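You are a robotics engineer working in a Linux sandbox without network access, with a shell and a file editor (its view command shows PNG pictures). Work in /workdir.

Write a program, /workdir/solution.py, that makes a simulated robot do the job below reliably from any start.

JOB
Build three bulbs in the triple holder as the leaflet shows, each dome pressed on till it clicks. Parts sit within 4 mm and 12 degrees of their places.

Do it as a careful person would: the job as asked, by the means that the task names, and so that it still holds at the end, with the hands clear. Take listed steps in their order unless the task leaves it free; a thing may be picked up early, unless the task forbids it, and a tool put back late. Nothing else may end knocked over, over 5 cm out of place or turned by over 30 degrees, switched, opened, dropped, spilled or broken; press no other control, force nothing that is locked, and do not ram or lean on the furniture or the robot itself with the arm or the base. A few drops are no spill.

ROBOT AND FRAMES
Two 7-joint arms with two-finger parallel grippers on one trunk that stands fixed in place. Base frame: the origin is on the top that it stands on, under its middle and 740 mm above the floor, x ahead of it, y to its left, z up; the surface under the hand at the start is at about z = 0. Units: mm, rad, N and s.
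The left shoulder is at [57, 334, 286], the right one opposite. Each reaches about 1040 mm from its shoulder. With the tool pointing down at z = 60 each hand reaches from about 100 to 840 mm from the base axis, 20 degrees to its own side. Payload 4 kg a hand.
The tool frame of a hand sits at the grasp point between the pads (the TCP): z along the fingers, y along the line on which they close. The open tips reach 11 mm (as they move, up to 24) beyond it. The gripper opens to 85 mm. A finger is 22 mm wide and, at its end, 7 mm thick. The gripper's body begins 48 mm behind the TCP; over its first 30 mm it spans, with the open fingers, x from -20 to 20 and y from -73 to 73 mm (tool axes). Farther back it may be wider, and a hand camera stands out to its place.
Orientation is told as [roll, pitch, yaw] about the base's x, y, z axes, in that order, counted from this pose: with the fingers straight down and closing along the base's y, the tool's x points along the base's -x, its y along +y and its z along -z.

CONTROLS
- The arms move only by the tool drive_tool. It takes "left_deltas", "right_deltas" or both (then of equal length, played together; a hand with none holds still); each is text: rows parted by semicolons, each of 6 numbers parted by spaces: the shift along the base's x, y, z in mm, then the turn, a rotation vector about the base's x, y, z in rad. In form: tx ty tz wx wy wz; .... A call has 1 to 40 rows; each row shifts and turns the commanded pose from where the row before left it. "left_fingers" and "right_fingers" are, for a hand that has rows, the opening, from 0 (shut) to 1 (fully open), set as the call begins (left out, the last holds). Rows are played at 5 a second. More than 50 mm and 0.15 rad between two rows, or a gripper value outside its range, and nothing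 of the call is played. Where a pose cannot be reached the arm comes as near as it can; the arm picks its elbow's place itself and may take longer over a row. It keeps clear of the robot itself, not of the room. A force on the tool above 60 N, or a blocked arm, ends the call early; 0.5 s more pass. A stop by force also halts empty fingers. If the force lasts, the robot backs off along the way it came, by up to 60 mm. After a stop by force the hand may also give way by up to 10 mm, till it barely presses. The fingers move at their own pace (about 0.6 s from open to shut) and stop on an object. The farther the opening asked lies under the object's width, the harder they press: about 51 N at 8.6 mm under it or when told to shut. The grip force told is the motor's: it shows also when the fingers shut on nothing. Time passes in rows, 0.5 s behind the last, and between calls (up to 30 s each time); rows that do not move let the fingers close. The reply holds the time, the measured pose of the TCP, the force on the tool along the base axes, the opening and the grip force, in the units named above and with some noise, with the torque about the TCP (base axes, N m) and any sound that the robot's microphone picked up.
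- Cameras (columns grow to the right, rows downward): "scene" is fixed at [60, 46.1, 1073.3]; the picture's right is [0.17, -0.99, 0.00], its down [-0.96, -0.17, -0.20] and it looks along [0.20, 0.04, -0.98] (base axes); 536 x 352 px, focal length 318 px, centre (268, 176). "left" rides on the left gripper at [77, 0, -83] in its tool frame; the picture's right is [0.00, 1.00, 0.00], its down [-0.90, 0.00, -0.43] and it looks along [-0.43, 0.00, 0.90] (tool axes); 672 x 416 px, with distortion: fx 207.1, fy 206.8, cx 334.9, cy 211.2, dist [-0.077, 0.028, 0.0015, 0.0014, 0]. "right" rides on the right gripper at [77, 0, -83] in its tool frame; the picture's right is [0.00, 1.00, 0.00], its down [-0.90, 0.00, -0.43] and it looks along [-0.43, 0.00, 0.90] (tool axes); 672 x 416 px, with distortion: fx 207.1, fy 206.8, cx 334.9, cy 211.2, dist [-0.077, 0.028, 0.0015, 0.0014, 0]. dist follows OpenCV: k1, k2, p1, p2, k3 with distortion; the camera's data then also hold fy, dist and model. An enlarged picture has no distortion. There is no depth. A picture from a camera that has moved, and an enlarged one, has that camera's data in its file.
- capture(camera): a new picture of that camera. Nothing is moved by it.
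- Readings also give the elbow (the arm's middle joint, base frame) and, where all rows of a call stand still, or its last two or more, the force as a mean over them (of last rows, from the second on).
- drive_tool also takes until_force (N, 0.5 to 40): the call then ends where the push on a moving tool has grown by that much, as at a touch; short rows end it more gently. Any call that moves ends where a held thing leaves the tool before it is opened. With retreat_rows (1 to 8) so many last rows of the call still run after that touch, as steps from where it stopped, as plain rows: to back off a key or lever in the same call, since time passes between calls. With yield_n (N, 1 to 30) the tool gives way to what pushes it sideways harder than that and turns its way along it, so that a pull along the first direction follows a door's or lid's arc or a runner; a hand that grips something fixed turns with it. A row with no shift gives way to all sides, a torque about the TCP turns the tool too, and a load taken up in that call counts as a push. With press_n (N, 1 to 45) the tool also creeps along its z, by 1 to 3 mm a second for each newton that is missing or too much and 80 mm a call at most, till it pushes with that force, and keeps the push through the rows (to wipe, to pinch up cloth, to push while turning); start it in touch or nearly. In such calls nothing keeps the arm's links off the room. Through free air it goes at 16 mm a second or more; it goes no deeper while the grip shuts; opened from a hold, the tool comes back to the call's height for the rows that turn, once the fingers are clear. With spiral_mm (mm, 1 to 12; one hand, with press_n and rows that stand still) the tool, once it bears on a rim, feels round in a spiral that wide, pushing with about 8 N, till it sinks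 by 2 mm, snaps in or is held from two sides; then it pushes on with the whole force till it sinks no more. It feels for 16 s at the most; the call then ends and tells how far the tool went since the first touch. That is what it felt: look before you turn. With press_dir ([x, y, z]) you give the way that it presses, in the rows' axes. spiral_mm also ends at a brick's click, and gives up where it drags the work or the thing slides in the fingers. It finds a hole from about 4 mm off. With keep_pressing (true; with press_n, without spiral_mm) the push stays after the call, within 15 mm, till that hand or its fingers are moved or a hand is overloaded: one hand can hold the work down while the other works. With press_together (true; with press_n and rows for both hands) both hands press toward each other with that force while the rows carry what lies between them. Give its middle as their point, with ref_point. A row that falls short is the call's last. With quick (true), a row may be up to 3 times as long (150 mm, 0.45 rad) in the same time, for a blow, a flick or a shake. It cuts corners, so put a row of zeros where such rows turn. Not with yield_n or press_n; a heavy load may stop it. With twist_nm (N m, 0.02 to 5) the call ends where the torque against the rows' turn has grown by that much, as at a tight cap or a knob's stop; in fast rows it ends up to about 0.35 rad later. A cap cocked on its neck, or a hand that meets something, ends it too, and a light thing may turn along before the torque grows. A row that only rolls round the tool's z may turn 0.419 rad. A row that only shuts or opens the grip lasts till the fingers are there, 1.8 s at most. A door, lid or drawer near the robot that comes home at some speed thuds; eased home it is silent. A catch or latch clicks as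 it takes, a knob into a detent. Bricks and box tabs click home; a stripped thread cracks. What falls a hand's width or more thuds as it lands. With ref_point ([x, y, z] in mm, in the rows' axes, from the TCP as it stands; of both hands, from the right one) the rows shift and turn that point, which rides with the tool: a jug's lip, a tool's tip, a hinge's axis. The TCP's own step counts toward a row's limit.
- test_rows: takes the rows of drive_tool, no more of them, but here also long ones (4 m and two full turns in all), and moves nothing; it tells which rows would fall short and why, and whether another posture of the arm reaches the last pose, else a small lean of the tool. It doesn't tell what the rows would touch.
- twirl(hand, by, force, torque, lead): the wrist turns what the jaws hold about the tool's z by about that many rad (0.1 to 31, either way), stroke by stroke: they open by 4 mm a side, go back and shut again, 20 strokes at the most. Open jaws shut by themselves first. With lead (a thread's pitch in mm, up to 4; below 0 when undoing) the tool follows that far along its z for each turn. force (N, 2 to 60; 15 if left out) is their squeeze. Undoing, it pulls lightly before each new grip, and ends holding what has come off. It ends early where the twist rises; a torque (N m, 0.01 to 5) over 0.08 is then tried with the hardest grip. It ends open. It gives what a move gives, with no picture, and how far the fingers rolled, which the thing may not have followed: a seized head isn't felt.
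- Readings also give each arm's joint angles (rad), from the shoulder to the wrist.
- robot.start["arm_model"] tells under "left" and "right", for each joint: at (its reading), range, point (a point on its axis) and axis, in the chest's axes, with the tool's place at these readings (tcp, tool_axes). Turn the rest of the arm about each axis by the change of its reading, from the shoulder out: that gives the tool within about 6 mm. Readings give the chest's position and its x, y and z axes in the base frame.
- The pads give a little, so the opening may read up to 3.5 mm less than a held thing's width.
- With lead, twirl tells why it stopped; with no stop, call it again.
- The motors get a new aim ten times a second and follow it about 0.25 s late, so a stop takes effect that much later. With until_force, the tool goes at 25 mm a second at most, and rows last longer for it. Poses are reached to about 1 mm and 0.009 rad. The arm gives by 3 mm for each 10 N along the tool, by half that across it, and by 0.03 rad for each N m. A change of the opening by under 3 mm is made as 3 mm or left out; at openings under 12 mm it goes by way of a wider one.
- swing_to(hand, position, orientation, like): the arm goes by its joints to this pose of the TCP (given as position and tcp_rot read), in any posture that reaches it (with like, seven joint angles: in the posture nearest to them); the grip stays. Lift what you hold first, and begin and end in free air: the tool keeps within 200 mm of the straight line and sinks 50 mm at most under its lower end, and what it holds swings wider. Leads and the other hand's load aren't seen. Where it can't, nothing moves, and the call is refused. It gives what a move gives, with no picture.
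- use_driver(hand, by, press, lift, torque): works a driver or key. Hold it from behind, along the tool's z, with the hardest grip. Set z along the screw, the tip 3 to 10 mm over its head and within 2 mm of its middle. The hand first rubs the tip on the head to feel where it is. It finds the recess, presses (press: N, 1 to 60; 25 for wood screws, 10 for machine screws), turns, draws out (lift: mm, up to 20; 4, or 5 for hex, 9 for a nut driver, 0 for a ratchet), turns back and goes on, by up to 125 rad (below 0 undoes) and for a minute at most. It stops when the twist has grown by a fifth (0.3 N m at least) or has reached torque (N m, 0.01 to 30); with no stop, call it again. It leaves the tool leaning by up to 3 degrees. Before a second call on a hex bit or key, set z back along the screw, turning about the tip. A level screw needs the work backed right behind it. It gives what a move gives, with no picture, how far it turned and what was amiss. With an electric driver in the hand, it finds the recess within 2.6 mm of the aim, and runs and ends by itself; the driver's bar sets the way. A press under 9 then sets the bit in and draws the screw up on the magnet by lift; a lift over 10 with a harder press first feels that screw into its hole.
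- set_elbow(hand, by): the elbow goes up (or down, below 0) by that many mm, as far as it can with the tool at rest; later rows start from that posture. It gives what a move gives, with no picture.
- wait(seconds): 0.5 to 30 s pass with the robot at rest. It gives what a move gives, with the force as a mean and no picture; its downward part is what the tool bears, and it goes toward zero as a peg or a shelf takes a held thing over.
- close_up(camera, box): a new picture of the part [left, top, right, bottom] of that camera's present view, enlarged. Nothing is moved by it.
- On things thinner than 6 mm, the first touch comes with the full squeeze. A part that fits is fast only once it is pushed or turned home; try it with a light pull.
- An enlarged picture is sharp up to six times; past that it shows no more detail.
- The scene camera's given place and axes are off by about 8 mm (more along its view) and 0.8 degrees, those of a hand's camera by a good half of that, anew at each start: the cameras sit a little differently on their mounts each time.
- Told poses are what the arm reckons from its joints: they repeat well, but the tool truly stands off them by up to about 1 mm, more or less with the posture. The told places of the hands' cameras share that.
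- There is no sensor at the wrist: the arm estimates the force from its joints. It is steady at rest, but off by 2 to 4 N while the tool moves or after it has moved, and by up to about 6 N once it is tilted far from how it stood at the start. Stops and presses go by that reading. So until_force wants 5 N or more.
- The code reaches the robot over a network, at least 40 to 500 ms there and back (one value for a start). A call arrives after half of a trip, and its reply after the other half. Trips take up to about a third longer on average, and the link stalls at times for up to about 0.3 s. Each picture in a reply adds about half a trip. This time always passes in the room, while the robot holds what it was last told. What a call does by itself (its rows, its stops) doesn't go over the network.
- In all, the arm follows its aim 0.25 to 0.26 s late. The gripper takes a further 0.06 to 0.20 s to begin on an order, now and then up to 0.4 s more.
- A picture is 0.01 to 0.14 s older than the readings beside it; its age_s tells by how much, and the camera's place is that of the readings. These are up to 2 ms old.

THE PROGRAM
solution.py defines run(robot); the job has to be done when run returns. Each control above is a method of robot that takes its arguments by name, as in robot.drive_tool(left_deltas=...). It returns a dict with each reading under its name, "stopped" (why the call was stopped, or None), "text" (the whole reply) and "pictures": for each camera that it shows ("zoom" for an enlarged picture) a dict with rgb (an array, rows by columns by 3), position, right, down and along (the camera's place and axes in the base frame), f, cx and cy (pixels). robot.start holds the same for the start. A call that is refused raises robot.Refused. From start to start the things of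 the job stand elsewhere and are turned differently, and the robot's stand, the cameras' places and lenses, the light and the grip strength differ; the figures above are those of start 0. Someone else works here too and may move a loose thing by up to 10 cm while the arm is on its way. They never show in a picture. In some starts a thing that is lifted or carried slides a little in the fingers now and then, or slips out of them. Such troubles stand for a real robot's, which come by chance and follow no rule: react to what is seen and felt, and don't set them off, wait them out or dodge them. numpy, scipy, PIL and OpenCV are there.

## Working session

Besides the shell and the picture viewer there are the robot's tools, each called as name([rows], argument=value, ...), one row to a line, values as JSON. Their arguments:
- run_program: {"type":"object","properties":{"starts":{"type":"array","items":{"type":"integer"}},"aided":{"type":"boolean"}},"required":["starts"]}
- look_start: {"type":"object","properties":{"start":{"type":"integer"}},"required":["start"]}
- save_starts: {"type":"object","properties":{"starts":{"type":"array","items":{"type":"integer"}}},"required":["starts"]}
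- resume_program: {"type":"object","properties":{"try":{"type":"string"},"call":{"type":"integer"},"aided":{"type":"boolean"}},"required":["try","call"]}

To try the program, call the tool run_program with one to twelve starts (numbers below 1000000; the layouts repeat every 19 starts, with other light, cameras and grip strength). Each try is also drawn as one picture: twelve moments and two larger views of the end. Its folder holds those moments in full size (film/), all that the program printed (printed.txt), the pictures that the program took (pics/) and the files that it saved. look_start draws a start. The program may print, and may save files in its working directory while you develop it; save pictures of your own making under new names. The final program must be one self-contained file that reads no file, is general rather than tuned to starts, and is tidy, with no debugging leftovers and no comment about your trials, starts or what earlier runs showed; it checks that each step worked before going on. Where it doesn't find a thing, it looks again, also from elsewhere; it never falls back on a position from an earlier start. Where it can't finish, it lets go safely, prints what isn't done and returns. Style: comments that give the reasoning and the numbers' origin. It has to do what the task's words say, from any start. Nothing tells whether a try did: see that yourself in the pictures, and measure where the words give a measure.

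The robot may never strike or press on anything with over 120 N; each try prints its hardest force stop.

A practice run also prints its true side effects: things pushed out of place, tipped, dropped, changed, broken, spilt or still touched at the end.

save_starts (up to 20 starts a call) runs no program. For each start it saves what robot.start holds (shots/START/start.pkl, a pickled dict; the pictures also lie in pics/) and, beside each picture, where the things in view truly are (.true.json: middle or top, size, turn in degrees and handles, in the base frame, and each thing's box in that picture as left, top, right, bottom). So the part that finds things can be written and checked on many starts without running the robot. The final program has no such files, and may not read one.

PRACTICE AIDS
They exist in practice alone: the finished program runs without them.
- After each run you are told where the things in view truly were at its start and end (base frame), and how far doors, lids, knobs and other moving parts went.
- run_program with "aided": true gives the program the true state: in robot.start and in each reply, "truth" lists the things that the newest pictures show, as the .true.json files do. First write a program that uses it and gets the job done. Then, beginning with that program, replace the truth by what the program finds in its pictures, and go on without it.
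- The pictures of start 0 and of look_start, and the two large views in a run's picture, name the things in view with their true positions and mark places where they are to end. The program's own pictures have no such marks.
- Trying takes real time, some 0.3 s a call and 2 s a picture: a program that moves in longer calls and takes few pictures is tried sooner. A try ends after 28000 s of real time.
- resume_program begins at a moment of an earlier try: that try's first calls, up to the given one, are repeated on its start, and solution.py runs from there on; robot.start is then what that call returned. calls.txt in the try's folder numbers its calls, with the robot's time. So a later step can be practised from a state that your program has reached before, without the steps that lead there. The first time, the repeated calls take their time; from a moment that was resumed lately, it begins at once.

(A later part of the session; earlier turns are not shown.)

```bash
cd /workdir && wc -l src/* && cat src/e_arm.py
```

```text
  131 src/a_geom.py
  132 src/b_view.py
  129 src/c_fit.py
  333 src/c_parts.py
  214 src/d_room.py
  380 src/e_arm.py
  555 src/f_job.py
 1874 total
# ---------------------------------------------------------------------------------------------
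# The arms
# ---------------------------------------------------------------------------------------------

UPPER_ARM, FOREARM, WRIST_TO_TCP = 420.8, 314.4, 309.5
BALL = lathe((40, -45), (60, 0), (40, 45))[::4]  # holds a joint of the arm
HOME_HEIGHT = 410.0  # the fingers pass over the leaflet
ROUTE_HEIGHTS = (90, 130, 170, 210, 260, 320, 380, 430)
NEAR, WIDE = 3.0, 12.0  # the room to leave when going straight up or down, and when travelling
HOVER = 40.0  # the last stretch to a part: from here the fingertips clear its top


def rows_text(poses):
    return ";".join(" ".join(f"{value:.5f}" for value in np.r_[b[:3, 3] - a[:3, 3], turn_between(a, b)])
                    for a, b in zip(poses, poses[1:]))


class Link:
    """The robot, its two arms and their latest readings."""

    def __init__(self, robot, room):
        self.robot, self.readings = robot, robot.start
        self.sounds = []
        self.arms = [Arm(side, self, room) for side in SHOULDERS]

    def other(self, arm):
        return next(other for other in self.arms if other is not arm)

    def call(self, control, **arguments):
        """Use a control that moves something, and keep its readings."""
        try:
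            self.readings = getattr(self.robot, control)(**arguments)
        except self.robot.Refused as refusal:
            raise Trouble(f"{control} was refused: {refusal}") from refusal
        if self.readings.get("heard"):
            self.sounds.append(str(self.readings["heard"]))
        return self.readings

    def robot_pieces(self, viewer):
        """Convex pieces that hold as much of the robot as the viewer's camera may see."""
        pieces = [solid_points(solid) for solid in BASES + MAST[:2]]
        for arm in self.arms:
            joints = [arm.shoulder, np.array(self.readings[arm.side + "_elbow"])]
            if arm is not viewer:
                joints.append(apply(arm.pose, [0, 0, -WRIST_TO_TCP]))
                pieces.append(apply(arm.pose, hand_points(arm.gap)))
            pieces += [loft(a + BALL, b + BALL, 8) for a, b in zip(joints, joints[1:])]
        return pieces


class Arm:
    """One arm with its hand and camera. It keeps its elbow up, over the line to its wrist."""

    def __init__(self, side, link, room):
        self.side, self.link, self.room = side, link, room
        self.shoulder = SHOULDERS[side]
        self.outward = 1 if side == "left" else -1
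        self.lens = link.readings["pictures"][side]
        self.cast = colour_cast(self.lens)
        self.fix = np.zeros(6)   # the camera's shift and turn on its mount
        self.holder = None       # the holder's pose by this arm's own reckoning
        self.held = None         # the part in the hand, posed in the tool frame
        self.parked = False

    def read(self, name):
        return self.link.readings[f"{self.side}_{name}"]

    @property
    def pose(self):
        pose = shift(*self.read("position"))
        pose[:3, :3] = Rotation.from_euler("xyz", self.read("tcp_rot")).as_matrix() @ np.diag([-1, 1, -1])
        return pose

    @property
    def gap(self):
        return float(np.clip(self.read("finger_gap"), 0, FULL_GAP))

    @property
    def load(self):
        return None if self.held is None else self.held.points

    # -- kinematics --

    def joints(self, pose):
        """The joint angles for a pose with the elbow up, or None where the arm is too short."""
        wrist = apply(pose, [0, 0, -WRIST_TO_TCP]) - self.shoulder
        span, azimuth = np.linalg.norm(wrist), bearing(wrist)
        if not UPPER_ARM - FOREARM < span < UPPER_ARM + FOREARM:
            return None
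        lift = np.arccos(wrist[2] / span) - np.arccos(
            (span ** 2 + UPPER_ARM ** 2 - FOREARM ** 2) / (2 * UPPER_ARM * span))
        elbow = np.arccos((span ** 2 - UPPER_ARM ** 2 - FOREARM ** 2) / (2 * UPPER_ARM * FOREARM))
        hand = (turn(z=azimuth) @ turn(y=lift + elbow)).T @ pose @ turn(z=np.pi)
        sign = self.outward
        return np.array([-sign * azimuth, lift, 0, elbow, sign * bearing(hand[:2, 2]),
                         np.arccos(np.clip(hand[2, 2], -1, 1)), sign * np.arctan2(hand[2, 1], -hand[2, 0])])

    def forearm(self, pose):
        """Points over the forearm's lower half, with the elbow up."""
        joints, wrist = self.joints(pose), apply(pose, [0, 0, -WRIST_TO_TCP])
        if joints is None:
            return wrist[None]
        elbow = self.shoulder + apply(turn(z=-self.outward * joints[0]) @ turn(y=joints[1]), [0, 0, UPPER_ARM])
        return loft(wrist + BALL, (wrist + elbow) / 2 + BALL, 4)

    def coordinates(self, pose):
        """The wrist's bearing, the camera's heading counted from it, and the tool's tilt."""
        axis = np.cross([0, 0, -1], pose[:3, 2])
        tilt = axis * np.arctan2(np.linalg.norm(axis), -pose[2, 2]) / max(np.linalg.norm(axis), 1e-9)
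        azimuth = bearing(apply(pose, [0, 0, -WRIST_TO_TCP]) - self.shoulder)
        return azimuth, wrap(bearing((turn(*tilt).T @ pose)[:2, 0]) - azimuth), tilt

    def twist(self, pose):
        """How far the last joint is from its middle; its stop is at 3.05."""
        return abs(self.coordinates(pose)[1])

    def can_reach(self, pose, margin=1.0):
        """Whether a pose is inside the arm's limits. A goal keeps the whole margin, so that the
        ways to and from it, which keep none, don't hang on a hair."""
        joints = self.joints(pose)
        if joints is None:
            return False
        # The joints' stops are at 3.05, the elbow's at 0.03 and 2.53, and the wrist's at 2.04.
        # The robot keeps a hand about 150 mm from the other arm's base.
        limits = ((2.7 - abs(joints[0])) / 0.25, (joints[3] - 0.2) / 0.18, (2.525 - joints[3]) / 0.02,
                  (2.03 - joints[5]) / 0.08, (2.9 - self.twist(pose)) / 0.25,
                  (apart(apply(pose, [0, 0, -WRIST_TO_TCP]), self.shoulder) - 150) / 20,
                  (apart(pose[:3, 3], self.link.other(self).shoulder) - 142) / 8)
        return min(limits) > margin

    def serves(self, point):
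        """Whether the hand can work at a point with its fingers straight down."""
        return self.can_reach(tool_pose(point + [0, 0, 20], bearing(point - self.shoulder)))

    def leg(self, start, end, count, arc=False):
        """Poses from start to end, straight or round the shoulder, never through the stop of
        the first or the last joint."""
        (azimuth0, twist0, tilt0), (azimuth1, twist1, tilt1) = map(self.coordinates, (start, end))
        a, b = start[:3, 3] - self.shoulder, end[:3, 3] - self.shoulder
        sweep = bearing(b) - bearing(a) if arc else 0.0
        b = apply(turn(z=-sweep), b)
        poses = []
        for t in np.linspace(0, 1, count + 1):
            point = self.shoulder + apply(turn(z=sweep * t), a + (b - a) * t)
            heading = azimuth0 + twist0 + (azimuth1 - azimuth0 + twist1 - twist0) * t
            poses.append(shift(*point) @ turn(*(tilt0 + (tilt1 - tilt0) * t)) @ turn(z=heading) @ DOWN)
        return poses

    def row_count(self, start, end, arc=False, step=35.0):
        """Rows for a leg, inside the limits of 50 mm and 0.15 rad a row."""
        poses = self.leg(start, end, 6, arc)
        return max(int(np.ceil(6 * max(np.linalg.norm(b[:3, 3] - a[:3, 3]) / step,
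                                       np.linalg.norm(turn_between(a, b)) / 0.125)))
                   for a, b in zip(poses, poses[1:])) or 1

    # -- planning --

    def clearance(self, poses, gap=None, load=None, without=None):
        """How near the hand, with its load, comes to anything in these poses."""
        points = hand_points(self.gap if gap is None else gap)
        if load is not None:
            points = np.vstack([points, load])
        other, others = self.link.other(self), []
        if other.parked:
            x, y, z = other.pose[:3, 3]
            others = [Solid(x, y, 0, 0, 0, 90, z + 360, z - 25)]
        clouds = [apply(pose, points) for pose in poses]
        # A leaning hand brings the forearm low.
        clouds += [self.forearm(pose) for pose in poses[::3] if pose[2, 2] > -0.9]
        return self.room.clearance(np.vstack(clouds), without, others)

    def room_at(self, pose, gap, load=None, without=None):
        """The room that the hand has on the last stretch to a pose; below zero out of reach."""
        stretch = [pose @ shift(z=-back) for back in np.linspace(0, HOVER, 4)]
        if not (self.can_reach(stretch[0]) and self.can_reach(stretch[-1])):
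            return -1.0
        return self.clearance(stretch, gap, load, without)

    def routes(self, start, end, gap=None, load=None):
        """Free ways between two poses, the lowest first: back along the tool, across, and in.
        A route is a list of legs (start, end, arc)."""
        def free(a, b, arc, room):
            poses = self.leg(a, b, 2 * self.row_count(a, b, arc), arc)
            return (all(self.can_reach(pose, 0) for pose in poses[2::2])
                    and self.clearance(poses, gap, load) >= room)

        def ladder(pose, room):
            """For each height, the nearest to it that the hand gets by backing out of a pose."""
            rungs = [pose]
            for height in heights:
                rise = max(height - pose[2, 3], 0)
                ways = (pose @ shift(z=-rise / max(-pose[2, 2], 0.7)), shift(z=rise) @ pose)
                rungs.append(next((way for way in ways if rise and free(pose, way, False, room)), rungs[-1]))
                yield rungs[-1]

        def crossings(a, b, detour):
            if not detour:
                return [[(a, b, False)], [(a, b, True)]]
            # The hand can turn and lean in the open, ahead of its own base.
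            hub = self.rest_pose(-25 * DEG, 340)
            c, d = (shift(*hub[:2, 3] - pose[:2, 3]) @ pose for pose in (a, b))
            return [legs for arc in (False, True) for legs in (
                [(a, c, arc), (c, b, arc)], [(a, d, arc), (d, b, arc)], [(a, c, arc), (c, d, False), (d, b, arc)])]

        # A pose that is hemmed in may be left, as long as the hand comes no nearer to anything.
        least = min(NEAR, self.clearance([start], gap, load) - 0.5)
        heights = [0] + [height for height in ROUTE_HEIGHTS if height > min(start[2, 3], end[2, 3])]
        for room, detour in ((WIDE, False), (WIDE, True), (least, False), (least, True)):
            for height, a, b in zip(heights, ladder(start, least), ladder(end, NEAR)):
                if room < WIDE and max(height, min(start[2, 3], end[2, 3])) < 170:
                    continue
                for across in crossings(a, b, detour):
                    if all(free(*leg, room) for leg in across):
                        legs = [(start, a, False)] + across + [(b, end, False)]
                        yield [leg for leg in legs if not np.allclose(leg[0], leg[1], atol=1e-4)]

    def test(self, legs):
        """Whether the robot finds all of these legs in reach, without meeting itself."""
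        poses = [self.pose]
        for a, b, arc in legs:
            poses += self.leg(a, b, int(np.ceil(self.row_count(a, b, arc) / 5)), arc)[1:]
        try:
            reply = self.link.robot.test_rows(**{self.side + "_deltas": rows_text(poses[:41])})
        except self.link.robot.Refused:
            return False
        return "every row is in reach" in reply["text"]

    # -- moving --

    def drive(self, poses, gap=None, **options):
        """Play poses as rows; a stop is a trouble unless a touch was asked for."""
        if gap is not None:
            options[self.side + "_fingers"] = float(np.clip(gap / FULL_GAP, 0, 1))
        self.parked = False
        for first in range(0, len(poses) - 1, 40):
            reply = self.link.call("drive_tool", **options,
                                   **{self.side + "_deltas": rows_text(poses[first:first + 41])})
            if self.held and ("left the tool" in (reply["stopped"] or "") or self.gap < self.held.kind.width - 4.8):
                self.held = None
                raise Trouble("the part slipped from the fingers")
            if reply["stopped"]:
                if "until_force" in options or "press_n" in options:
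                    break
                raise Trouble(f"the {self.side} arm was stopped: {reply['stopped']}")
        return reply

    def move(self, end, arc=False, step=35.0, within=4.0, gap=None):
        """Go to a pose by one leg. Rows count from the measured pose, so that a rest left by
        friction or by a press is made up in the next round."""
        for _ in range(4):
            start = self.pose
            self.drive(self.leg(start, end, self.row_count(start, end, arc, step), arc), gap)
            miss = np.linalg.norm(self.pose[:3, 3] - end[:3, 3])
            askew = np.linalg.norm(turn_between(self.pose, end))
            if miss < within and askew < within / 100 + 0.003:
                return
        if miss > 4 or askew > 0.04:
            raise Trouble(f"the {self.side} arm fell {miss:.0f} mm short")

    def feel(self, end, force, step=3.0):
        """Go slowly toward a pose till the push grows by `force`; tell whether it did."""
        start = self.pose
        reply = self.drive(self.leg(start, end, self.row_count(start, end, step=step)), until_force=force)
        return bool(reply["stopped"])

    def sink(self, end):
        """Come down on a pose in three stages. The joints stick by up to a millimetre; each stage
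        makes up for what the last one left, without turning them back."""
        height = self.pose[2, 3] - end[2, 3]
        for rest in (min(height / 2, 8), min(height / 4, 4), 0):
            start, stop = self.pose, shift(z=rest) @ end
            self.drive(self.leg(start, stop, self.row_count(start, stop, step=8)))

    def back_off(self, distance):
        self.move(self.pose @ shift(z=-distance), step=10)

    def swing(self, pose):
        """Go to a pose by the joints, into the posture with the elbow up."""
        angles = Rotation.from_matrix(pose[:3, :3] @ np.diag([-1, 1, -1])).as_euler("xyz")
        self.link.call("swing_to", hand=self.side, position=pose[:3, 3].tolist(),
                       orientation=angles.tolist(), like=self.joints(pose).tolist())

    def straighten(self):
        """Rows let the elbow drift down sideways, toward the walls, and with the upper arm
        upright they wind the first and the third joint up against each other. Undo that."""
        if not self.can_reach(self.pose, 0):
            return
        wound = abs(self.read("joint angles")[2])
        sag = self.shoulder[2] + UPPER_ARM * np.cos(self.joints(self.pose)[1]) - self.read("elbow")[2]
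        # Swung on the spot, the hand strays by up to 40 mm times the square of that angle.
        if wound > 0.8 and self.clearance([self.pose], load=self.load) > min(WIDE + 40 * wound ** 2, 100):
            self.swing(self.pose)
        elif sag > 18 and wound < 1.4:
            self.link.call("set_elbow", hand=self.side, by=float(sag))

    def follow(self, legs):
        for start, end, arc in legs:
            stops = self.leg(start, end, -(-self.row_count(start, end, arc) // 12), arc)
            for stop in stops[1:]:
                self.move(stop, arc)
                if self.pose[2, 3] > 100:
                    self.straighten()

    def route_to(self, end, then=()):
        """A free route from here that the robot can play, along with the legs after it."""
        for legs in itertools.islice(self.routes(self.pose, end, load=self.load), 4):
            if not legs + list(then) or self.test(legs + list(then)):
                return legs
        return None

    def go(self, end, then=()):
        """Go to a pose if there is a free route to it and on from it; tell whether there was."""
        legs = self.route_to(end, then)
        if legs is not None:
            self.follow(legs)
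        return legs is not None

    def set_gap(self, gap):
        self.drive([self.pose] * 4, gap)

    def let_go(self, gap):
        self.held = None
        self.set_gap(gap)

    def rest_pose(self, outward=-10 * DEG, radius=400.0):
        """A pose high over the bench, turned to the arm's own side by `outward`."""
        azimuth = self.outward * outward
        x, y, _ = self.shoulder + apply(turn(z=azimuth), [radius, 0, 0])
        return tool_pose([x, y, HOME_HEIGHT], azimuth)

    def park(self):
        """Stand aside, as far out as the walls allow."""
        poses = (self.rest_pose(outward, 310) for outward in np.arange(60, -16, -15) * DEG)
        self.parked = self.parked or any(self.go(pose) for pose in poses
                                         if self.clearance([pose], load=self.load) > 25)
        if not self.parked:
            raise Trouble(f"no free way for the {self.side} arm")

    # -- looking --

    def capture(self):
        return View(self.link.robot.capture(camera=self.side)["pictures"][self.side], self)

    def close_up(self, points):
        """An enlarged picture that holds these points."""
        x, y, z = (apply(np.linalg.inv(self.pose), points) - CAMERA).T
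        # The camera is turned 25.5 degrees toward the fingers.
        depth, down = np.maximum(0.9026 * z - 0.4305 * x, 1), -0.9026 * x - 0.4305 * z
        flat = np.c_[y / depth, down / depth].clip(-2, 2)
        r2 = (flat ** 2).sum(1, keepdims=True)
        k1, k2 = self.lens["dist"][:2]
        uv = flat * (1 + k1 * r2 + k2 * r2 ** 2) * self.lens["f"] + [self.lens["cx"], self.lens["cy"]]
        size = np.array(self.lens["rgb"].shape[1::-1])
        # Past six times a picture shows no more; the margin allows for the camera's errors.
        half = size / 2 * np.clip(((np.ptp(uv, axis=0) + 24) / size).max(), 1 / 6, 1)
        middle = np.clip((uv.min(0) + uv.max(0)) / 2, half, size - half)
        box = [int(value) for value in np.r_[middle - half, middle + half]]
        return View(self.link.robot.close_up(camera=self.side, box=box)["pictures"]["zoom"], self)

    def view_poses(self, point, height):
        """Poses from which the camera sees a point, each with a cost: the best look straight
        down from about `height` above it."""
        here = self.pose
        headings = np.arange(12) * 30 * DEG
        for heading, slant, rise in itertools.product(headings, (0, 0.2, 0.45, 0.7), (0, 70, 150, 250)):
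            above = height + rise
            eye = point + apply(turn(z=heading), [slant * above, 0, above])
            pose = tool_pose(eye, heading) @ shift(*-CAMERA)
            if self.can_reach(pose):
                swing = abs(self.coordinates(pose)[1] - self.coordinates(here)[1])
                yield (4 * slant + rise / 150 + 0.12 * swing + 0.1 * self.twist(pose) ** 2
                       + apart(pose[:3, 3], self.shoulder) / 1500), pose

    def sees(self, pose, point, without=None):
        """Whether the hand is free in this pose and nothing stands in the camera's way."""
        sight = loft(np.atleast_2d(point), np.atleast_2d(apply(pose, CAMERA)), 30)[5:]
        return (self.clearance([pose], load=self.load) > WIDE
                and (self.room.leaflet is None or distance_to(self.room.solids(without), sight) > 12))
```

```bash
cd /workdir && cat src/f_job.py
```

```text
# ---------------------------------------------------------------------------------------------
# The job
# ---------------------------------------------------------------------------------------------

# Places to look down on: the first set covers the bench, the second sees behind what hid
# something from the first.
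STATIONS = (((430, -480), (200, -560), (430, -180), (190, -130), (190, 130), (430, 130), (330, 430)),
            ((560, -350), (320, -600), (320, -330), (100, -200), (320, -20), (100, 200), (320, 280),
             (560, 300), (200, 520)))
FAR, CLOSE = 420.0, 215.0  # camera heights; at the lower the fingers still clear a housing
SPARE = 13.0               # how much wider than a part the fingers open to take it
ASIDE = 55.0               # with a held part this far beside its seat, the camera sees both
MOST_LEAN = 72 * DEG       # beyond this the wrist would touch the top
TRIES = 14                 # troubles to put up with for each kind of part

# A way to take a part: `held` is the part as it will then sit in the tool frame.
Pick = namedtuple("Pick", "arm heading width held")


def heading_of(pose):
    """The bearing of the camera's side of the hand."""
    return bearing(np.cross([0, 0, 1], pose[:3, 1]))


class Job:
    def __init__(self, robot):
        self.room = Room()
        self.link = Link(robot, self.room)
        self.arms = self.link.arms
        self.filled = [0, 0, 0]  # how many parts each socket has
        self.views = [View(arm.lens, arm) for arm in self.arms]
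        self.due = None          # the socket that a part is on its way to, till it is seen there
        self.searches = 0
        self.chance = np.random.default_rng(0)

    def open_sockets(self, kind):
        return [socket for socket, count in enumerate(self.filled) if count == KINDS.index(kind)]

    def wanted(self, kind):
        return sum(count <= KINDS.index(kind) for count in self.filled)

    def socket_pose(self, socket, arm=None):
        return (arm or self.room).holder @ shift(x=(socket - 1) * PITCH)

    def nearest_arms(self, point):
        return sorted(self.arms, key=lambda arm: (not arm.serves(point), apart(point, arm.shoulder)))

    def ready_arms(self):
        return sorted(self.arms, key=lambda arm: arm.parked)

    # -- looking --

    def face(self, point, height, arms=None, without=None, penalty=lambda pose: 0):
        """Bring a camera over a point, `height` over the top, and tell whose it is."""
        arms = arms or self.nearest_arms(point)
        options = [(cost + penalty(pose) + 0.5 * rank + 0.3 * arm.parked, arm, pose) for rank, arm in enumerate(arms)
                   for cost, pose in arm.view_poses(point, height - point[2])]
        free = (option for option in sorted(options, key=lambda option: option[0])
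                if option[1].sees(option[2], point, without))
        for _, arm, pose in itertools.islice(free, 12):
            self.link.other(arm).park()
            if arm.go(pose):
                return arm
        raise Trouble("no camera can be brought over the place")

    def look_around(self, stations, height):
        views = []
        for x, y in stations:
            try:
                arm = self.face(np.array([x, y, 0.0]), height, [self.arms[y <= 0]])
            except Trouble:
                continue
            views.append(arm.capture())
            self.room.add_floor(views[-1])
        return views

    def get_ready(self):
        """Raise both hands over the leaflet, bring them in from the walls and square the arms up."""
        for view in self.views:
            self.room.add_floor(view)
        for arm in sorted(self.arms, key=lambda arm: arm.outward * arm.pose[1, 3]):
            for point in (np.r_[arm.pose[:2, 3], HOME_HEIGHT], arm.rest_pose()[:3, 3]):
                way = point - arm.pose[:3, 3]
                steps = np.linspace(0, 1, int(np.linalg.norm(way) / 35) + 2)
                arm.drive([shift(*way * step) for step in steps])
        for arm in self.arms:
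            arm.swing(arm.rest_pose())

    def survey(self):
        """Find the leaflet and the boards, calibrate the cameras, and then find the parts."""
        for stations in STATIONS:
            self.views += self.look_around(stations, FAR)
            if self.room.find_leaflet() and self.room.find_boards(self.views):
                break
        else:
            raise Trouble("the leaflet or the holder was not found")
        for arm in self.arms:
            self.calibrate(arm)
        self.room.green[:] = False
        for view in self.views:
            self.room.add_floor(view)
        self.room.find_leaflet()
        self.room.find_boards(self.views)
        self.room.holder = self.arms[0].holder
        self.room.note_parts(self.views)
        if any(len(self.room.parts_of(kind)) < 3 for kind in KINDS):
            self.search(*KINDS)

    def calibrate(self, arm):
        """Fit the camera's errors and the holder's pose together, to pictures from several sides."""
        holder = self.room.holder
        board, sockets = holder_edges()
        views = []
        for along, height in ((PITCH, CLOSE), (0, 330), (-PITCH, CLOSE), (0, CLOSE)) * 2:
            self.face(apply(holder, [along, 0, HOLDER[2]]), height, [arm], 1 + round(along / PITCH),
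                      lambda pose: sum(np.cos(heading_of(pose) - heading_of(view.tool)) for view in views) / 2)
            views.append(arm.close_up(apply(holder, board.points)))
            if len(views) < 4:
                continue
            # The camera is off by some 5 mm and half a degree.
            x, share = fit(views, [board] + sum(sockets, []),
                           lambda x: (shift(x[6], x[7]) @ holder @ turn(z=x[8]), x[:6]), np.zeros(9),
                           [5, 5, 5, 0.008, 0.008, 0.008, 8, 8, 0.05], (12, 8, 5, 3, 2, 1, 0.7))
            if share > 0.5:
                arm.fix, arm.holder = x[:6], shift(x[6], x[7]) @ holder @ turn(z=x[8])
                return
        raise Trouble("the holder's outline does not show clearly")

    def search(self, *kinds):
        """Look over the bench again, from other places and lower each time."""
        self.searches += 1
        for station in STATIONS[self.searches % 2]:
            self.room.note_parts(self.look_around([station], max(FAR - 60 * self.searches, CLOSE)))
            if all(len(self.room.parts_of(kind)) >= self.wanted(kind) for kind in kinds):
                return

    def inspect(self, part):
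        """Look at a part closely from above; the part as it is found there."""
        arm = self.face(part.middle, CLOSE, without=part)
        view = arm.close_up(part.middle + ring(52, 0))
        self.room.parts.remove(part)
        self.room.note_parts([view, arm.capture()])
        near = [other for other in self.room.parts_of(part.kind) if apart(other.middle, part.middle) < 30]
        if not near:
            raise Trouble(f"a {part.kind.name} is not where it was")
        found = min(near, key=lambda other: apart(other.middle, part.middle))
        found.tries = part.tries
        if found.kind is HOUSING and found.upright:
            pose = turn_to_pocket(view, found.pose)
            if pose is not None:
                found.pose, found.oriented = pose, True
        return found

    # -- planning --

    def next_pair(self, kind):
        """A part and its socket, paired so that one hand can do both wherever that is possible."""
        def cost(part, socket):
            seat = apply(self.socket_pose(socket), [0, 0, 70])
            direct = any(arm.serves(part.middle) and arm.serves(seat) for arm in self.arms)
            return (not direct) + (apart(part.middle, seat) / 1000) ** 2

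        sockets = self.open_sockets(kind)
        if len(self.room.parts_of(kind)) < len(sockets):
            self.search(kind)
        parts = self.room.parts_of(kind)[:len(sockets)]
        if not parts:
            # It may have fallen into a bulb.
            self.due = self.chance.choice(sockets)
            raise Trouble(f"no {kind.name} was found")
        pairs = min((list(zip(parts, order)) for order in itertools.permutations(sockets)),
                    key=lambda pairs: sum(cost(*pair) for pair in pairs))
        return min(pairs, key=lambda pair: (pair[0].tries // 2, cost(*pair)))

    def picks(self, part, leans):
        """The ways to take a part, the best first."""
        options, headings = [], part.headings()
        for heading, lean in itertools.product(headings, leans):
            pose, width = part.grasp(heading, lean)
            held = Part(part.kind, np.linalg.inv(pose) @ part.pose)
            held.lean = lean
            # A driver is best taken by two of its faces, and by its corners only at need.
            askew = abs(np.sin(2 * (heading - headings[0]))) if part.kind is DRIVER or not part.upright else 0
            for arm in self.arms:
                if arm.room_at(pose, width + SPARE, without=part) > NEAR:
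                    # Room counts for the fingers' sides: their tips are near the top anyway.
                    room = arm.clearance([shift(z=12) @ pose], width + SPARE, without=part)
                    cost = (0.1 * arm.twist(pose) ** 2 + apart(pose[:3, 3], arm.shoulder) / 500
                            + max(abs(arm.joints(pose)[0]) - 1.6, 0)
                            - min(room, 15) / 10 + lean ** 2 + held.level() ** 2 + askew / 2)
                    # What went wrong twice is not tried in just the same way again.
                    cost += 0.4 * max(part.tries - 2, 0) * self.chance.random()
                    options.append((cost, Pick(arm, heading, width, held)))
        return [pick for _, pick in sorted(options, key=lambda option: option[0])]

    def seatings(self, arm, held, socket):
        """The ways to put a held part into a socket, the best first: the tool's pose with the part
        in its seat, and a pose beside that from which the camera sees both."""
        kind, options = held.kind, []
        rim = self.room.socket_solids()[socket].top
        for yaw in np.arange(0, 360, 180 if kind.keyed else 30) * DEG:
            seat = self.socket_pose(socket, arm) @ shift(z=kind.seat) @ turn(z=yaw) @ np.linalg.inv(held.pose)
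            if arm.room_at(seat, kind.width + SPARE, without=socket) < NEAR:
                continue
            for rise in (14, 42, 70):
                above = shift(z=rim + rise - kind.seat) @ seat
                beside = above @ shift(x=-ASIDE)
                if arm.can_reach(beside) and arm.clearance(
                        arm.leg(beside, above, 3), kind.width, held.points) > WIDE:
                    options.append((0.1 * arm.twist(seat) ** 2 + rise / 60, seat, above, beside))
                    break
        return [option[1:] for option in sorted(options, key=lambda option: option[0])]

    def spots(self):
        """Bare places on the top to set a part down on, the roomiest and most central first."""
        solids, options = self.room.solids(), []
        for x, y in itertools.product(range(120, 640, 30), range(-420, 440, 30)):
            point = np.array([x, y, 0.0])
            room = min(distance_to(solids, point[None] + [0, 0, 5]), self.room.inset(point))
            if room > 42 and self.room.is_bare(point, 30):
                served = sum(arm.serves(point) for arm in self.arms)
                options.append((apart(point, (350, 0)) / 300 - min(room, 90) / 40 - 2 * served, point))
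        spots = []
        for _, point in sorted(options, key=lambda option: option[0]):
            if all(apart(point, other) > 60 for other in spots):
                spots.append(point)
        return spots[:12]

    def landings(self, arm, held, width, spots, upright):
        """The tool's poses that set a held part down on one of the spots: so that it ends upright,
        or else lying."""
        kind = held.kind
        square = abs(held.pose[1, 2]) < 0.1  # its axis lies across the line on which the pads close
        if upright:
            # A part that falls upright from a tilt can as well fall from a little higher.
            ways = [(held.level() + side * tilt * DEG, drop) for tilt in kind.rights for drop in (0, 18, 40)
                    for side in (1, -1) if square and (tilt or (drop, side) == (0, 1))]
        else:
            # A housing that stood on its head is tipped far enough to fall on its side.
            tipped = kind is HOUSING and abs(wrap(held.level() - held.lean)) > 170 * DEG
            ways = [(held.lean + side * 55 * DEG, 0) for side in (1, -1) if tipped] + [(held.lean, 0)]
        for lean, drop in ways:
            if abs(wrap(lean)) > MOST_LEAN:
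                continue
            tool = tool_pose([0, 0, 0], 0, lean)
            landed = Part(kind, tool @ held.pose)
            centred = shift(*-landed.middle[:2], drop - landed.points[:, 2].min()) @ tool
            for spot in spots:
                poses = [shift(*spot) @ turn(z=yaw) @ centred for yaw in np.arange(0, 360, 30) * DEG]
                free = (pose for pose in sorted(poses, key=arm.twist)
                        if arm.room_at(pose, width + SPARE, held.points) > NEAR)
                yield from itertools.islice(free, 3)

    def deliveries(self, part, sockets):
        """The picks that take a standing part straight to one of the sockets, with that socket."""
        picks = [pick for pick in self.picks(part, [0.0]) if pick.width < part.kind.width + 1]
        for socket, pick in itertools.product(sockets, picks):
            if self.seatings(pick.arm, pick.held, socket):
                yield pick, socket

    def removals(self, part, upright):
        """The picks that take a part to a free spot, and leave it upright there or lying."""
        spots = self.spots()
        for pick in self.picks(part, np.arange(-60, 70, 7.5) * DEG):
            if any(True for _ in self.landings(pick.arm, pick.held, pick.width, spots, upright)):
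                yield pick, None

    def plans(self, part, socket):
        """What to do with a part, the best first. One that can't go straight to a socket is stood
        on a free spot; one that can't be stood up from where it lies is first laid down elsewhere."""
        if part.upright and part.oriented:
            sockets = sorted(self.open_sockets(part.kind), key=lambda other: other != socket)
            yield from itertools.islice(self.deliveries(part, sockets), 12)
        yield from itertools.islice(self.removals(part, upright=True), 30)
        if not part.upright:
            yield from itertools.islice(self.removals(part, upright=False), 12)

    # -- handling --

    def fetch(self, part, socket):
        """Take a part by the first plan that the robot can play; tell the arm and the socket."""
        for pick, target in self.plans(part, socket):
            arm = pick.arm
            self.link.other(arm).park()
            grasp, _ = part.grasp(pick.heading, pick.held.lean)
            hover = grasp @ shift(z=-HOVER)
            if abs(arm.gap - pick.width - SPARE) > 2:
                arm.set_gap(pick.width + SPARE)
            if arm.go(hover, then=[(hover, grasp, False)]):
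                self.take(part, pick)
                return arm, target
        raise Trouble(f"no way to take a {part.kind.name}")

    def take(self, part, pick):
        """With the hand just over a part: look once more, go down, shut and lift."""
        arm, kind = pick.arm, part.kind
        view = arm.close_up(part.points)
        pose, share = refine(view, kind, part.pose, view.fingers)
        if share < 0.4 or apart(pose[:3, 3], part.pose[:3, 3]) > 4:
            raise Trouble(f"a {kind.name} has moved")
        heading = pick.heading + turn_between(part.pose, pose)[2]
        part.pose = pose
        grasp, _ = part.grasp(heading, pick.held.lean)
        if arm.feel(grasp, 12, step=5):
            raise Trouble(f"the fingers met something beside a {kind.name}")
        if np.linalg.norm(arm.pose[:3, 3] - grasp[:3, 3]) > 1.5:
            arm.move(grasp, within=1.2)
        arm.set_gap(kind.grip)
        # The pads give by up to 3.5 mm.
        if not kind.width - 4.5 < arm.gap < pick.width + 2:
            arm.set_gap(pick.width + SPARE)
            raise Trouble(f"the fingers did not get a {kind.name}")
        self.room.parts.remove(part)
        arm.held, arm.held.tries = pick.held, part.tries
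        # The pads have pushed it to their middle, wherever the hand stood along their line.
        aside = apply(np.linalg.inv(grasp), arm.pose[:3, 3])[1]
        arm.held.pose = shift(y=aside) @ np.linalg.inv(arm.pose) @ part.pose
        arm.move(shift(z=25) @ arm.pose, step=10)

    def set_down(self, arm):
        """Put the held part on a free spot, if possible on one from where it can go on."""
        held, spots = arm.held, self.spots()

        def landed(pose, upright):
            part = Part(held.kind, pose @ held.pose)
            if upright and not part.upright:
                part.pose = shift(*part.middle[:2])
            part.tries = held.tries
            return part

        def leads_on(part):
            return any(self.deliveries(part, self.open_sockets(part.kind)) if part.upright
                       else self.removals(part, upright=True))

        for choosy, upright in ((True, True), (True, False), (False, True), (False, False)):
            for pose in itertools.islice(self.landings(arm, held, arm.gap, spots, upright), 18):
                part, hover = landed(pose, upright), shift(z=12) @ pose
                if choosy and not leads_on(part):
                    continue
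                if arm.go(hover, then=[(hover, pose, False)]):
                    arm.feel(shift(z=-4) @ pose, 6, step=1.5)
                    arm.let_go(arm.gap + SPARE)
                    self.room.parts.append(part)
                    arm.back_off(HOVER)
                    return
        raise Trouble(f"no place to set a {held.kind.name} down")

    def find_seat(self, view, arm, socket, hidden):
        """Where a socket's axis is: by the socket itself, or by the rim of the housing in it."""
        pose = self.socket_pose(socket, arm)
        if self.filled[socket]:
            edges, base = [HOUSING.edge], shift(z=HOUSING.home)
        else:
            edges, base = holder_edges()[1][1], shift()
        x, share = fit([view], edges, lambda x: (shift(*x) @ pose @ base, None), [0, 0], [2, 2],
                       (3, 1.5, 0.8), lambda _: hidden)
        if share < 0.4:
            raise Trouble("the seat does not show")
        return shift(*x) @ pose

    def insert(self, arm, socket):
        """Carry the held part to a socket, measure both, lower it into its seat and let go."""
        held, kind = arm.held, arm.held.kind
        for seat, above, beside in self.seatings(arm, held, socket):
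            legs = arm.route_to(beside, then=[(beside, above, False), (above, seat, False)])
            if legs is not None:
                break
        else:
            raise Trouble("no way to the socket")
        self.due = socket
        self.link.sounds.clear()
        arm.follow(legs)
        rim = self.room.socket_solids()[socket].top
        around = apply(self.socket_pose(socket), ring(32, rim - 10))
        # What the picture leaves least sure is how far along the tool's x the part sits.
        for dither in (0, 0, 1.2, -1.2, 0):
            yaw = bearing((seat @ held.pose)[:2, 0])
            view = arm.close_up(np.vstack([around, apply(arm.pose, held.points)]))
            pose, share = measure_held(view, held)
            if share < 0.3:
                raise Trouble(f"the {kind.name} does not show in the hand")
            held.pose = pose
            axis = self.find_seat(view, arm, socket, view.robot | view.cover([apply(view.tool, held.points)], 3))
            seat = shift(*axis[:2, 3], kind.seat) @ turn(z=yaw) @ np.linalg.inv(held.pose) @ shift(x=dither)
            above = shift(z=above[2, 3] - seat[2, 3]) @ seat
            arm.move(above)
            if self.lower(arm, seat, rim):
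                break
            arm.move(shift(z=above[2, 3] - arm.pose[2, 3]) @ arm.pose, step=10)
            arm.move(beside)
        else:
            raise Trouble(f"the {kind.name} does not go in")
        # Between a housing's walls the fingers have room to open only a little.
        arm.let_go(kind.width + {DRIVER: 3.5, PLATE: 8}.get(kind, SPARE))
        self.room.built[socket] = kind.top
        arm.move(shift(z=HOVER) @ arm.pose, step=8)

    def lower(self, arm, seat, rim):
        """Lower the held part from over the rim; tell whether it came down as far as it should."""
        kind = arm.held.kind
        arm.sink(shift(z=rim + 2.5 - kind.seat) @ seat)
        if kind is DRIVER:
            return not arm.feel(seat, 10) or arm.pose[2, 3] < seat[2, 3] + 3
        # A socket's chamfer pushes a housing sideways, with 7 N for each mm that it is off.
        arm.feel(shift(z=-6) @ seat, 18 if kind is HOUSING else 7, step=2)
        return arm.pose[2, 3] < seat[2, 3] + {HOUSING: 4, PLATE: 1.7, DOME: 4}[kind]

    def come_down(self, arm, socket, poses, gap):
        """Bring the empty hand gently down over a socket, toward the handiest of these poses."""
        arm.set_gap(gap)
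        for pose in sorted(poses, key=lambda pose: abs(arm.coordinates(pose)[1] - arm.coordinates(arm.pose)[1])):
            hover = shift(z=HOVER) @ pose
            if arm.room_at(pose, gap, without=socket) > NEAR and arm.go(hover, then=[(hover, pose, False)]):
                arm.sink(shift(z=20) @ pose)
                arm.feel(pose, 7, step=2.5)
                return
        raise Trouble("no way to the socket")

    def touch(self, arm, socket, height, short=0.0):
        """Set the shut fingers lightly on what stands in a socket, about this high and `short` of
        its middle as seen from the arm's base; tell how high it is."""
        top = apply(self.socket_pose(socket, arm), [0, 0, height + tip_reach(0) - 4.5])
        top -= apply(turn(z=bearing(top - arm.shoulder)), [short, 0, 0])
        self.come_down(arm, socket, [tool_pose(top, heading_of(arm.pose) + step)
                                     for step in np.arange(12) * 30 * DEG], 0)
        return arm.pose[2, 3] - tip_reach(0)

    def settle(self, arm, socket, kind):
        """Help a part that may sit askew into its place; tell whether it then feels as high as it
        should. Pinched from two sides in turn, a plate or a dome comes to the bulb's axis."""
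        part = Part(kind, self.socket_pose(socket, arm) @ shift(z=kind.home + 3))
        for steps in () if kind is DRIVER else (np.arange(0, 360, 30), np.array([90, -90])):
            self.come_down(arm, socket, [part.grasp(heading_of(arm.pose) + step, 0)[0] for step in steps * DEG],
                           kind.width + SPARE)
            arm.set_gap(kind.grip)
            arm.set_gap(kind.width + SPARE)
            arm.back_off(HOVER)
        height = kind.home + kind.body[:, 2].max()
        felt = self.touch(arm, socket, height)
        arm.back_off(HOVER)
        # With one edge on the housing's lip, a part stands at least 2 mm too high.
        return abs(felt - height) < 1.4

    def press(self, arm, socket):
        """Press a dome on its crown, harder each time, till it clicks."""
        def clicked():
            return any("snap" in sound for sound in self.link.sounds)

        # Under load the arm gives away from its base, by up to 5 mm, so it starts a little short.
        self.touch(arm, socket, DOME.top, short=1.5)
        for force in (20, 30, 38, 45, 45):
            if not clicked():
                arm.drive([arm.pose] * 7, press_n=force)
        arm.back_off(25)
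        if not clicked():
            raise Trouble("a dome did not click")


    def finish(self, kind):
        """See whether the part that was due has arrived, and count it."""
        socket, before = self.due, KINDS[KINDS.index(kind) - 1]
        top = apply(self.socket_pose(socket), [0, 0, HOUSING.top])
        arm = self.face(top, 255, self.ready_arms(), socket)
        view, axis = arm.close_up(top + ring(36, 0)), self.socket_pose(socket, arm)
        self.room.built[socket] = kind.top
        if not is_home(view, kind, axis):
            # A plate or a dome that is there at all hides the part before it.
            absent = kind is HOUSING or (kind is not DRIVER and is_home(view, before, axis))
            if absent or not self.settle(arm, socket, kind):
                self.due = None
                raise Trouble(f"a {kind.name} is not in its place")
        if kind is DOME:
            self.press(arm, socket)
        self.filled[socket] += 1
        self.due = None

    # -- the whole --

    def free_hand(self, arm):
        """Lift a hand clear of whatever it was doing, and put down what it holds."""
        if arm.pose[2, 3] < 150:
            arm.back_off(HOVER)
        arm.straighten()
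        if arm.held:
            self.set_down(arm)

    def recover(self):
        """After a trouble: free the hands, and look at where the trouble was."""
        place = np.r_[self.ready_arms()[0].pose[:2, 3], 0]
        for arm in self.arms:
            self.free_hand(arm)
        self.room.note_parts([self.face(place, 300, self.ready_arms()).capture()])

    def deliver(self, kind):
        """Bring a part to its socket, or else to a spot from where it can be brought there."""
        part, socket = self.next_pair(kind)
        part.tries += 1
        if part.tries > TRIES:
            raise Trouble(f"a {kind.name} can't be brought to its socket")
        arm, socket = self.fetch(self.inspect(part), socket)
        if socket is None:
            self.set_down(arm)
        else:
            self.insert(arm, socket)

    def install(self, kind):
        """Put a part of this kind into every socket."""
        troubles, troubled = 0, False
        while self.open_sockets(kind):
            try:
                if troubled:
                    troubled = False
                    self.recover()
                if self.due is None:
                    self.deliver(kind)
                else:
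                    self.finish(kind)
            except Trouble as trouble:
                troubles, troubled = troubles + 1, True
                if troubles > TRIES:
                    raise
                print(f"Trying again: {trouble}.")

    def clear_away(self):
        """Leave the hands empty, high up and off to the sides."""
        for arm in self.ready_arms():
            try:
                self.free_hand(arm)
                arm.park()
            except Trouble as trouble:
                print(f"The {arm.side} hand could not be cleared away: {trouble}.")
            if arm.held:
                # With no free spot to be had, the part is set on whatever lies under it.
                arm.feel(shift(z=-apply(arm.pose, arm.load)[:, 2].min() - 4) @ arm.pose, 6)
                arm.let_go(arm.gap + SPARE)
                arm.back_off(HOVER)

    def remainder(self):
        return ", ".join(f"{self.wanted(kind)} of the {kind.name}s" for kind in KINDS if self.wanted(kind))


def run(robot):
    job = Job(robot)
    try:
        job.get_ready()
        job.survey()
        for kind in KINDS:
            job.install(kind)
        print("All three bulbs are built.")
    except Trouble as trouble:
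        print(f"Stopped: {trouble}. Not fitted: {job.remainder()}.")
    try:
        job.clear_away()
    except Trouble as trouble:
        print(f"The hands are not clear: {trouble}.")
```

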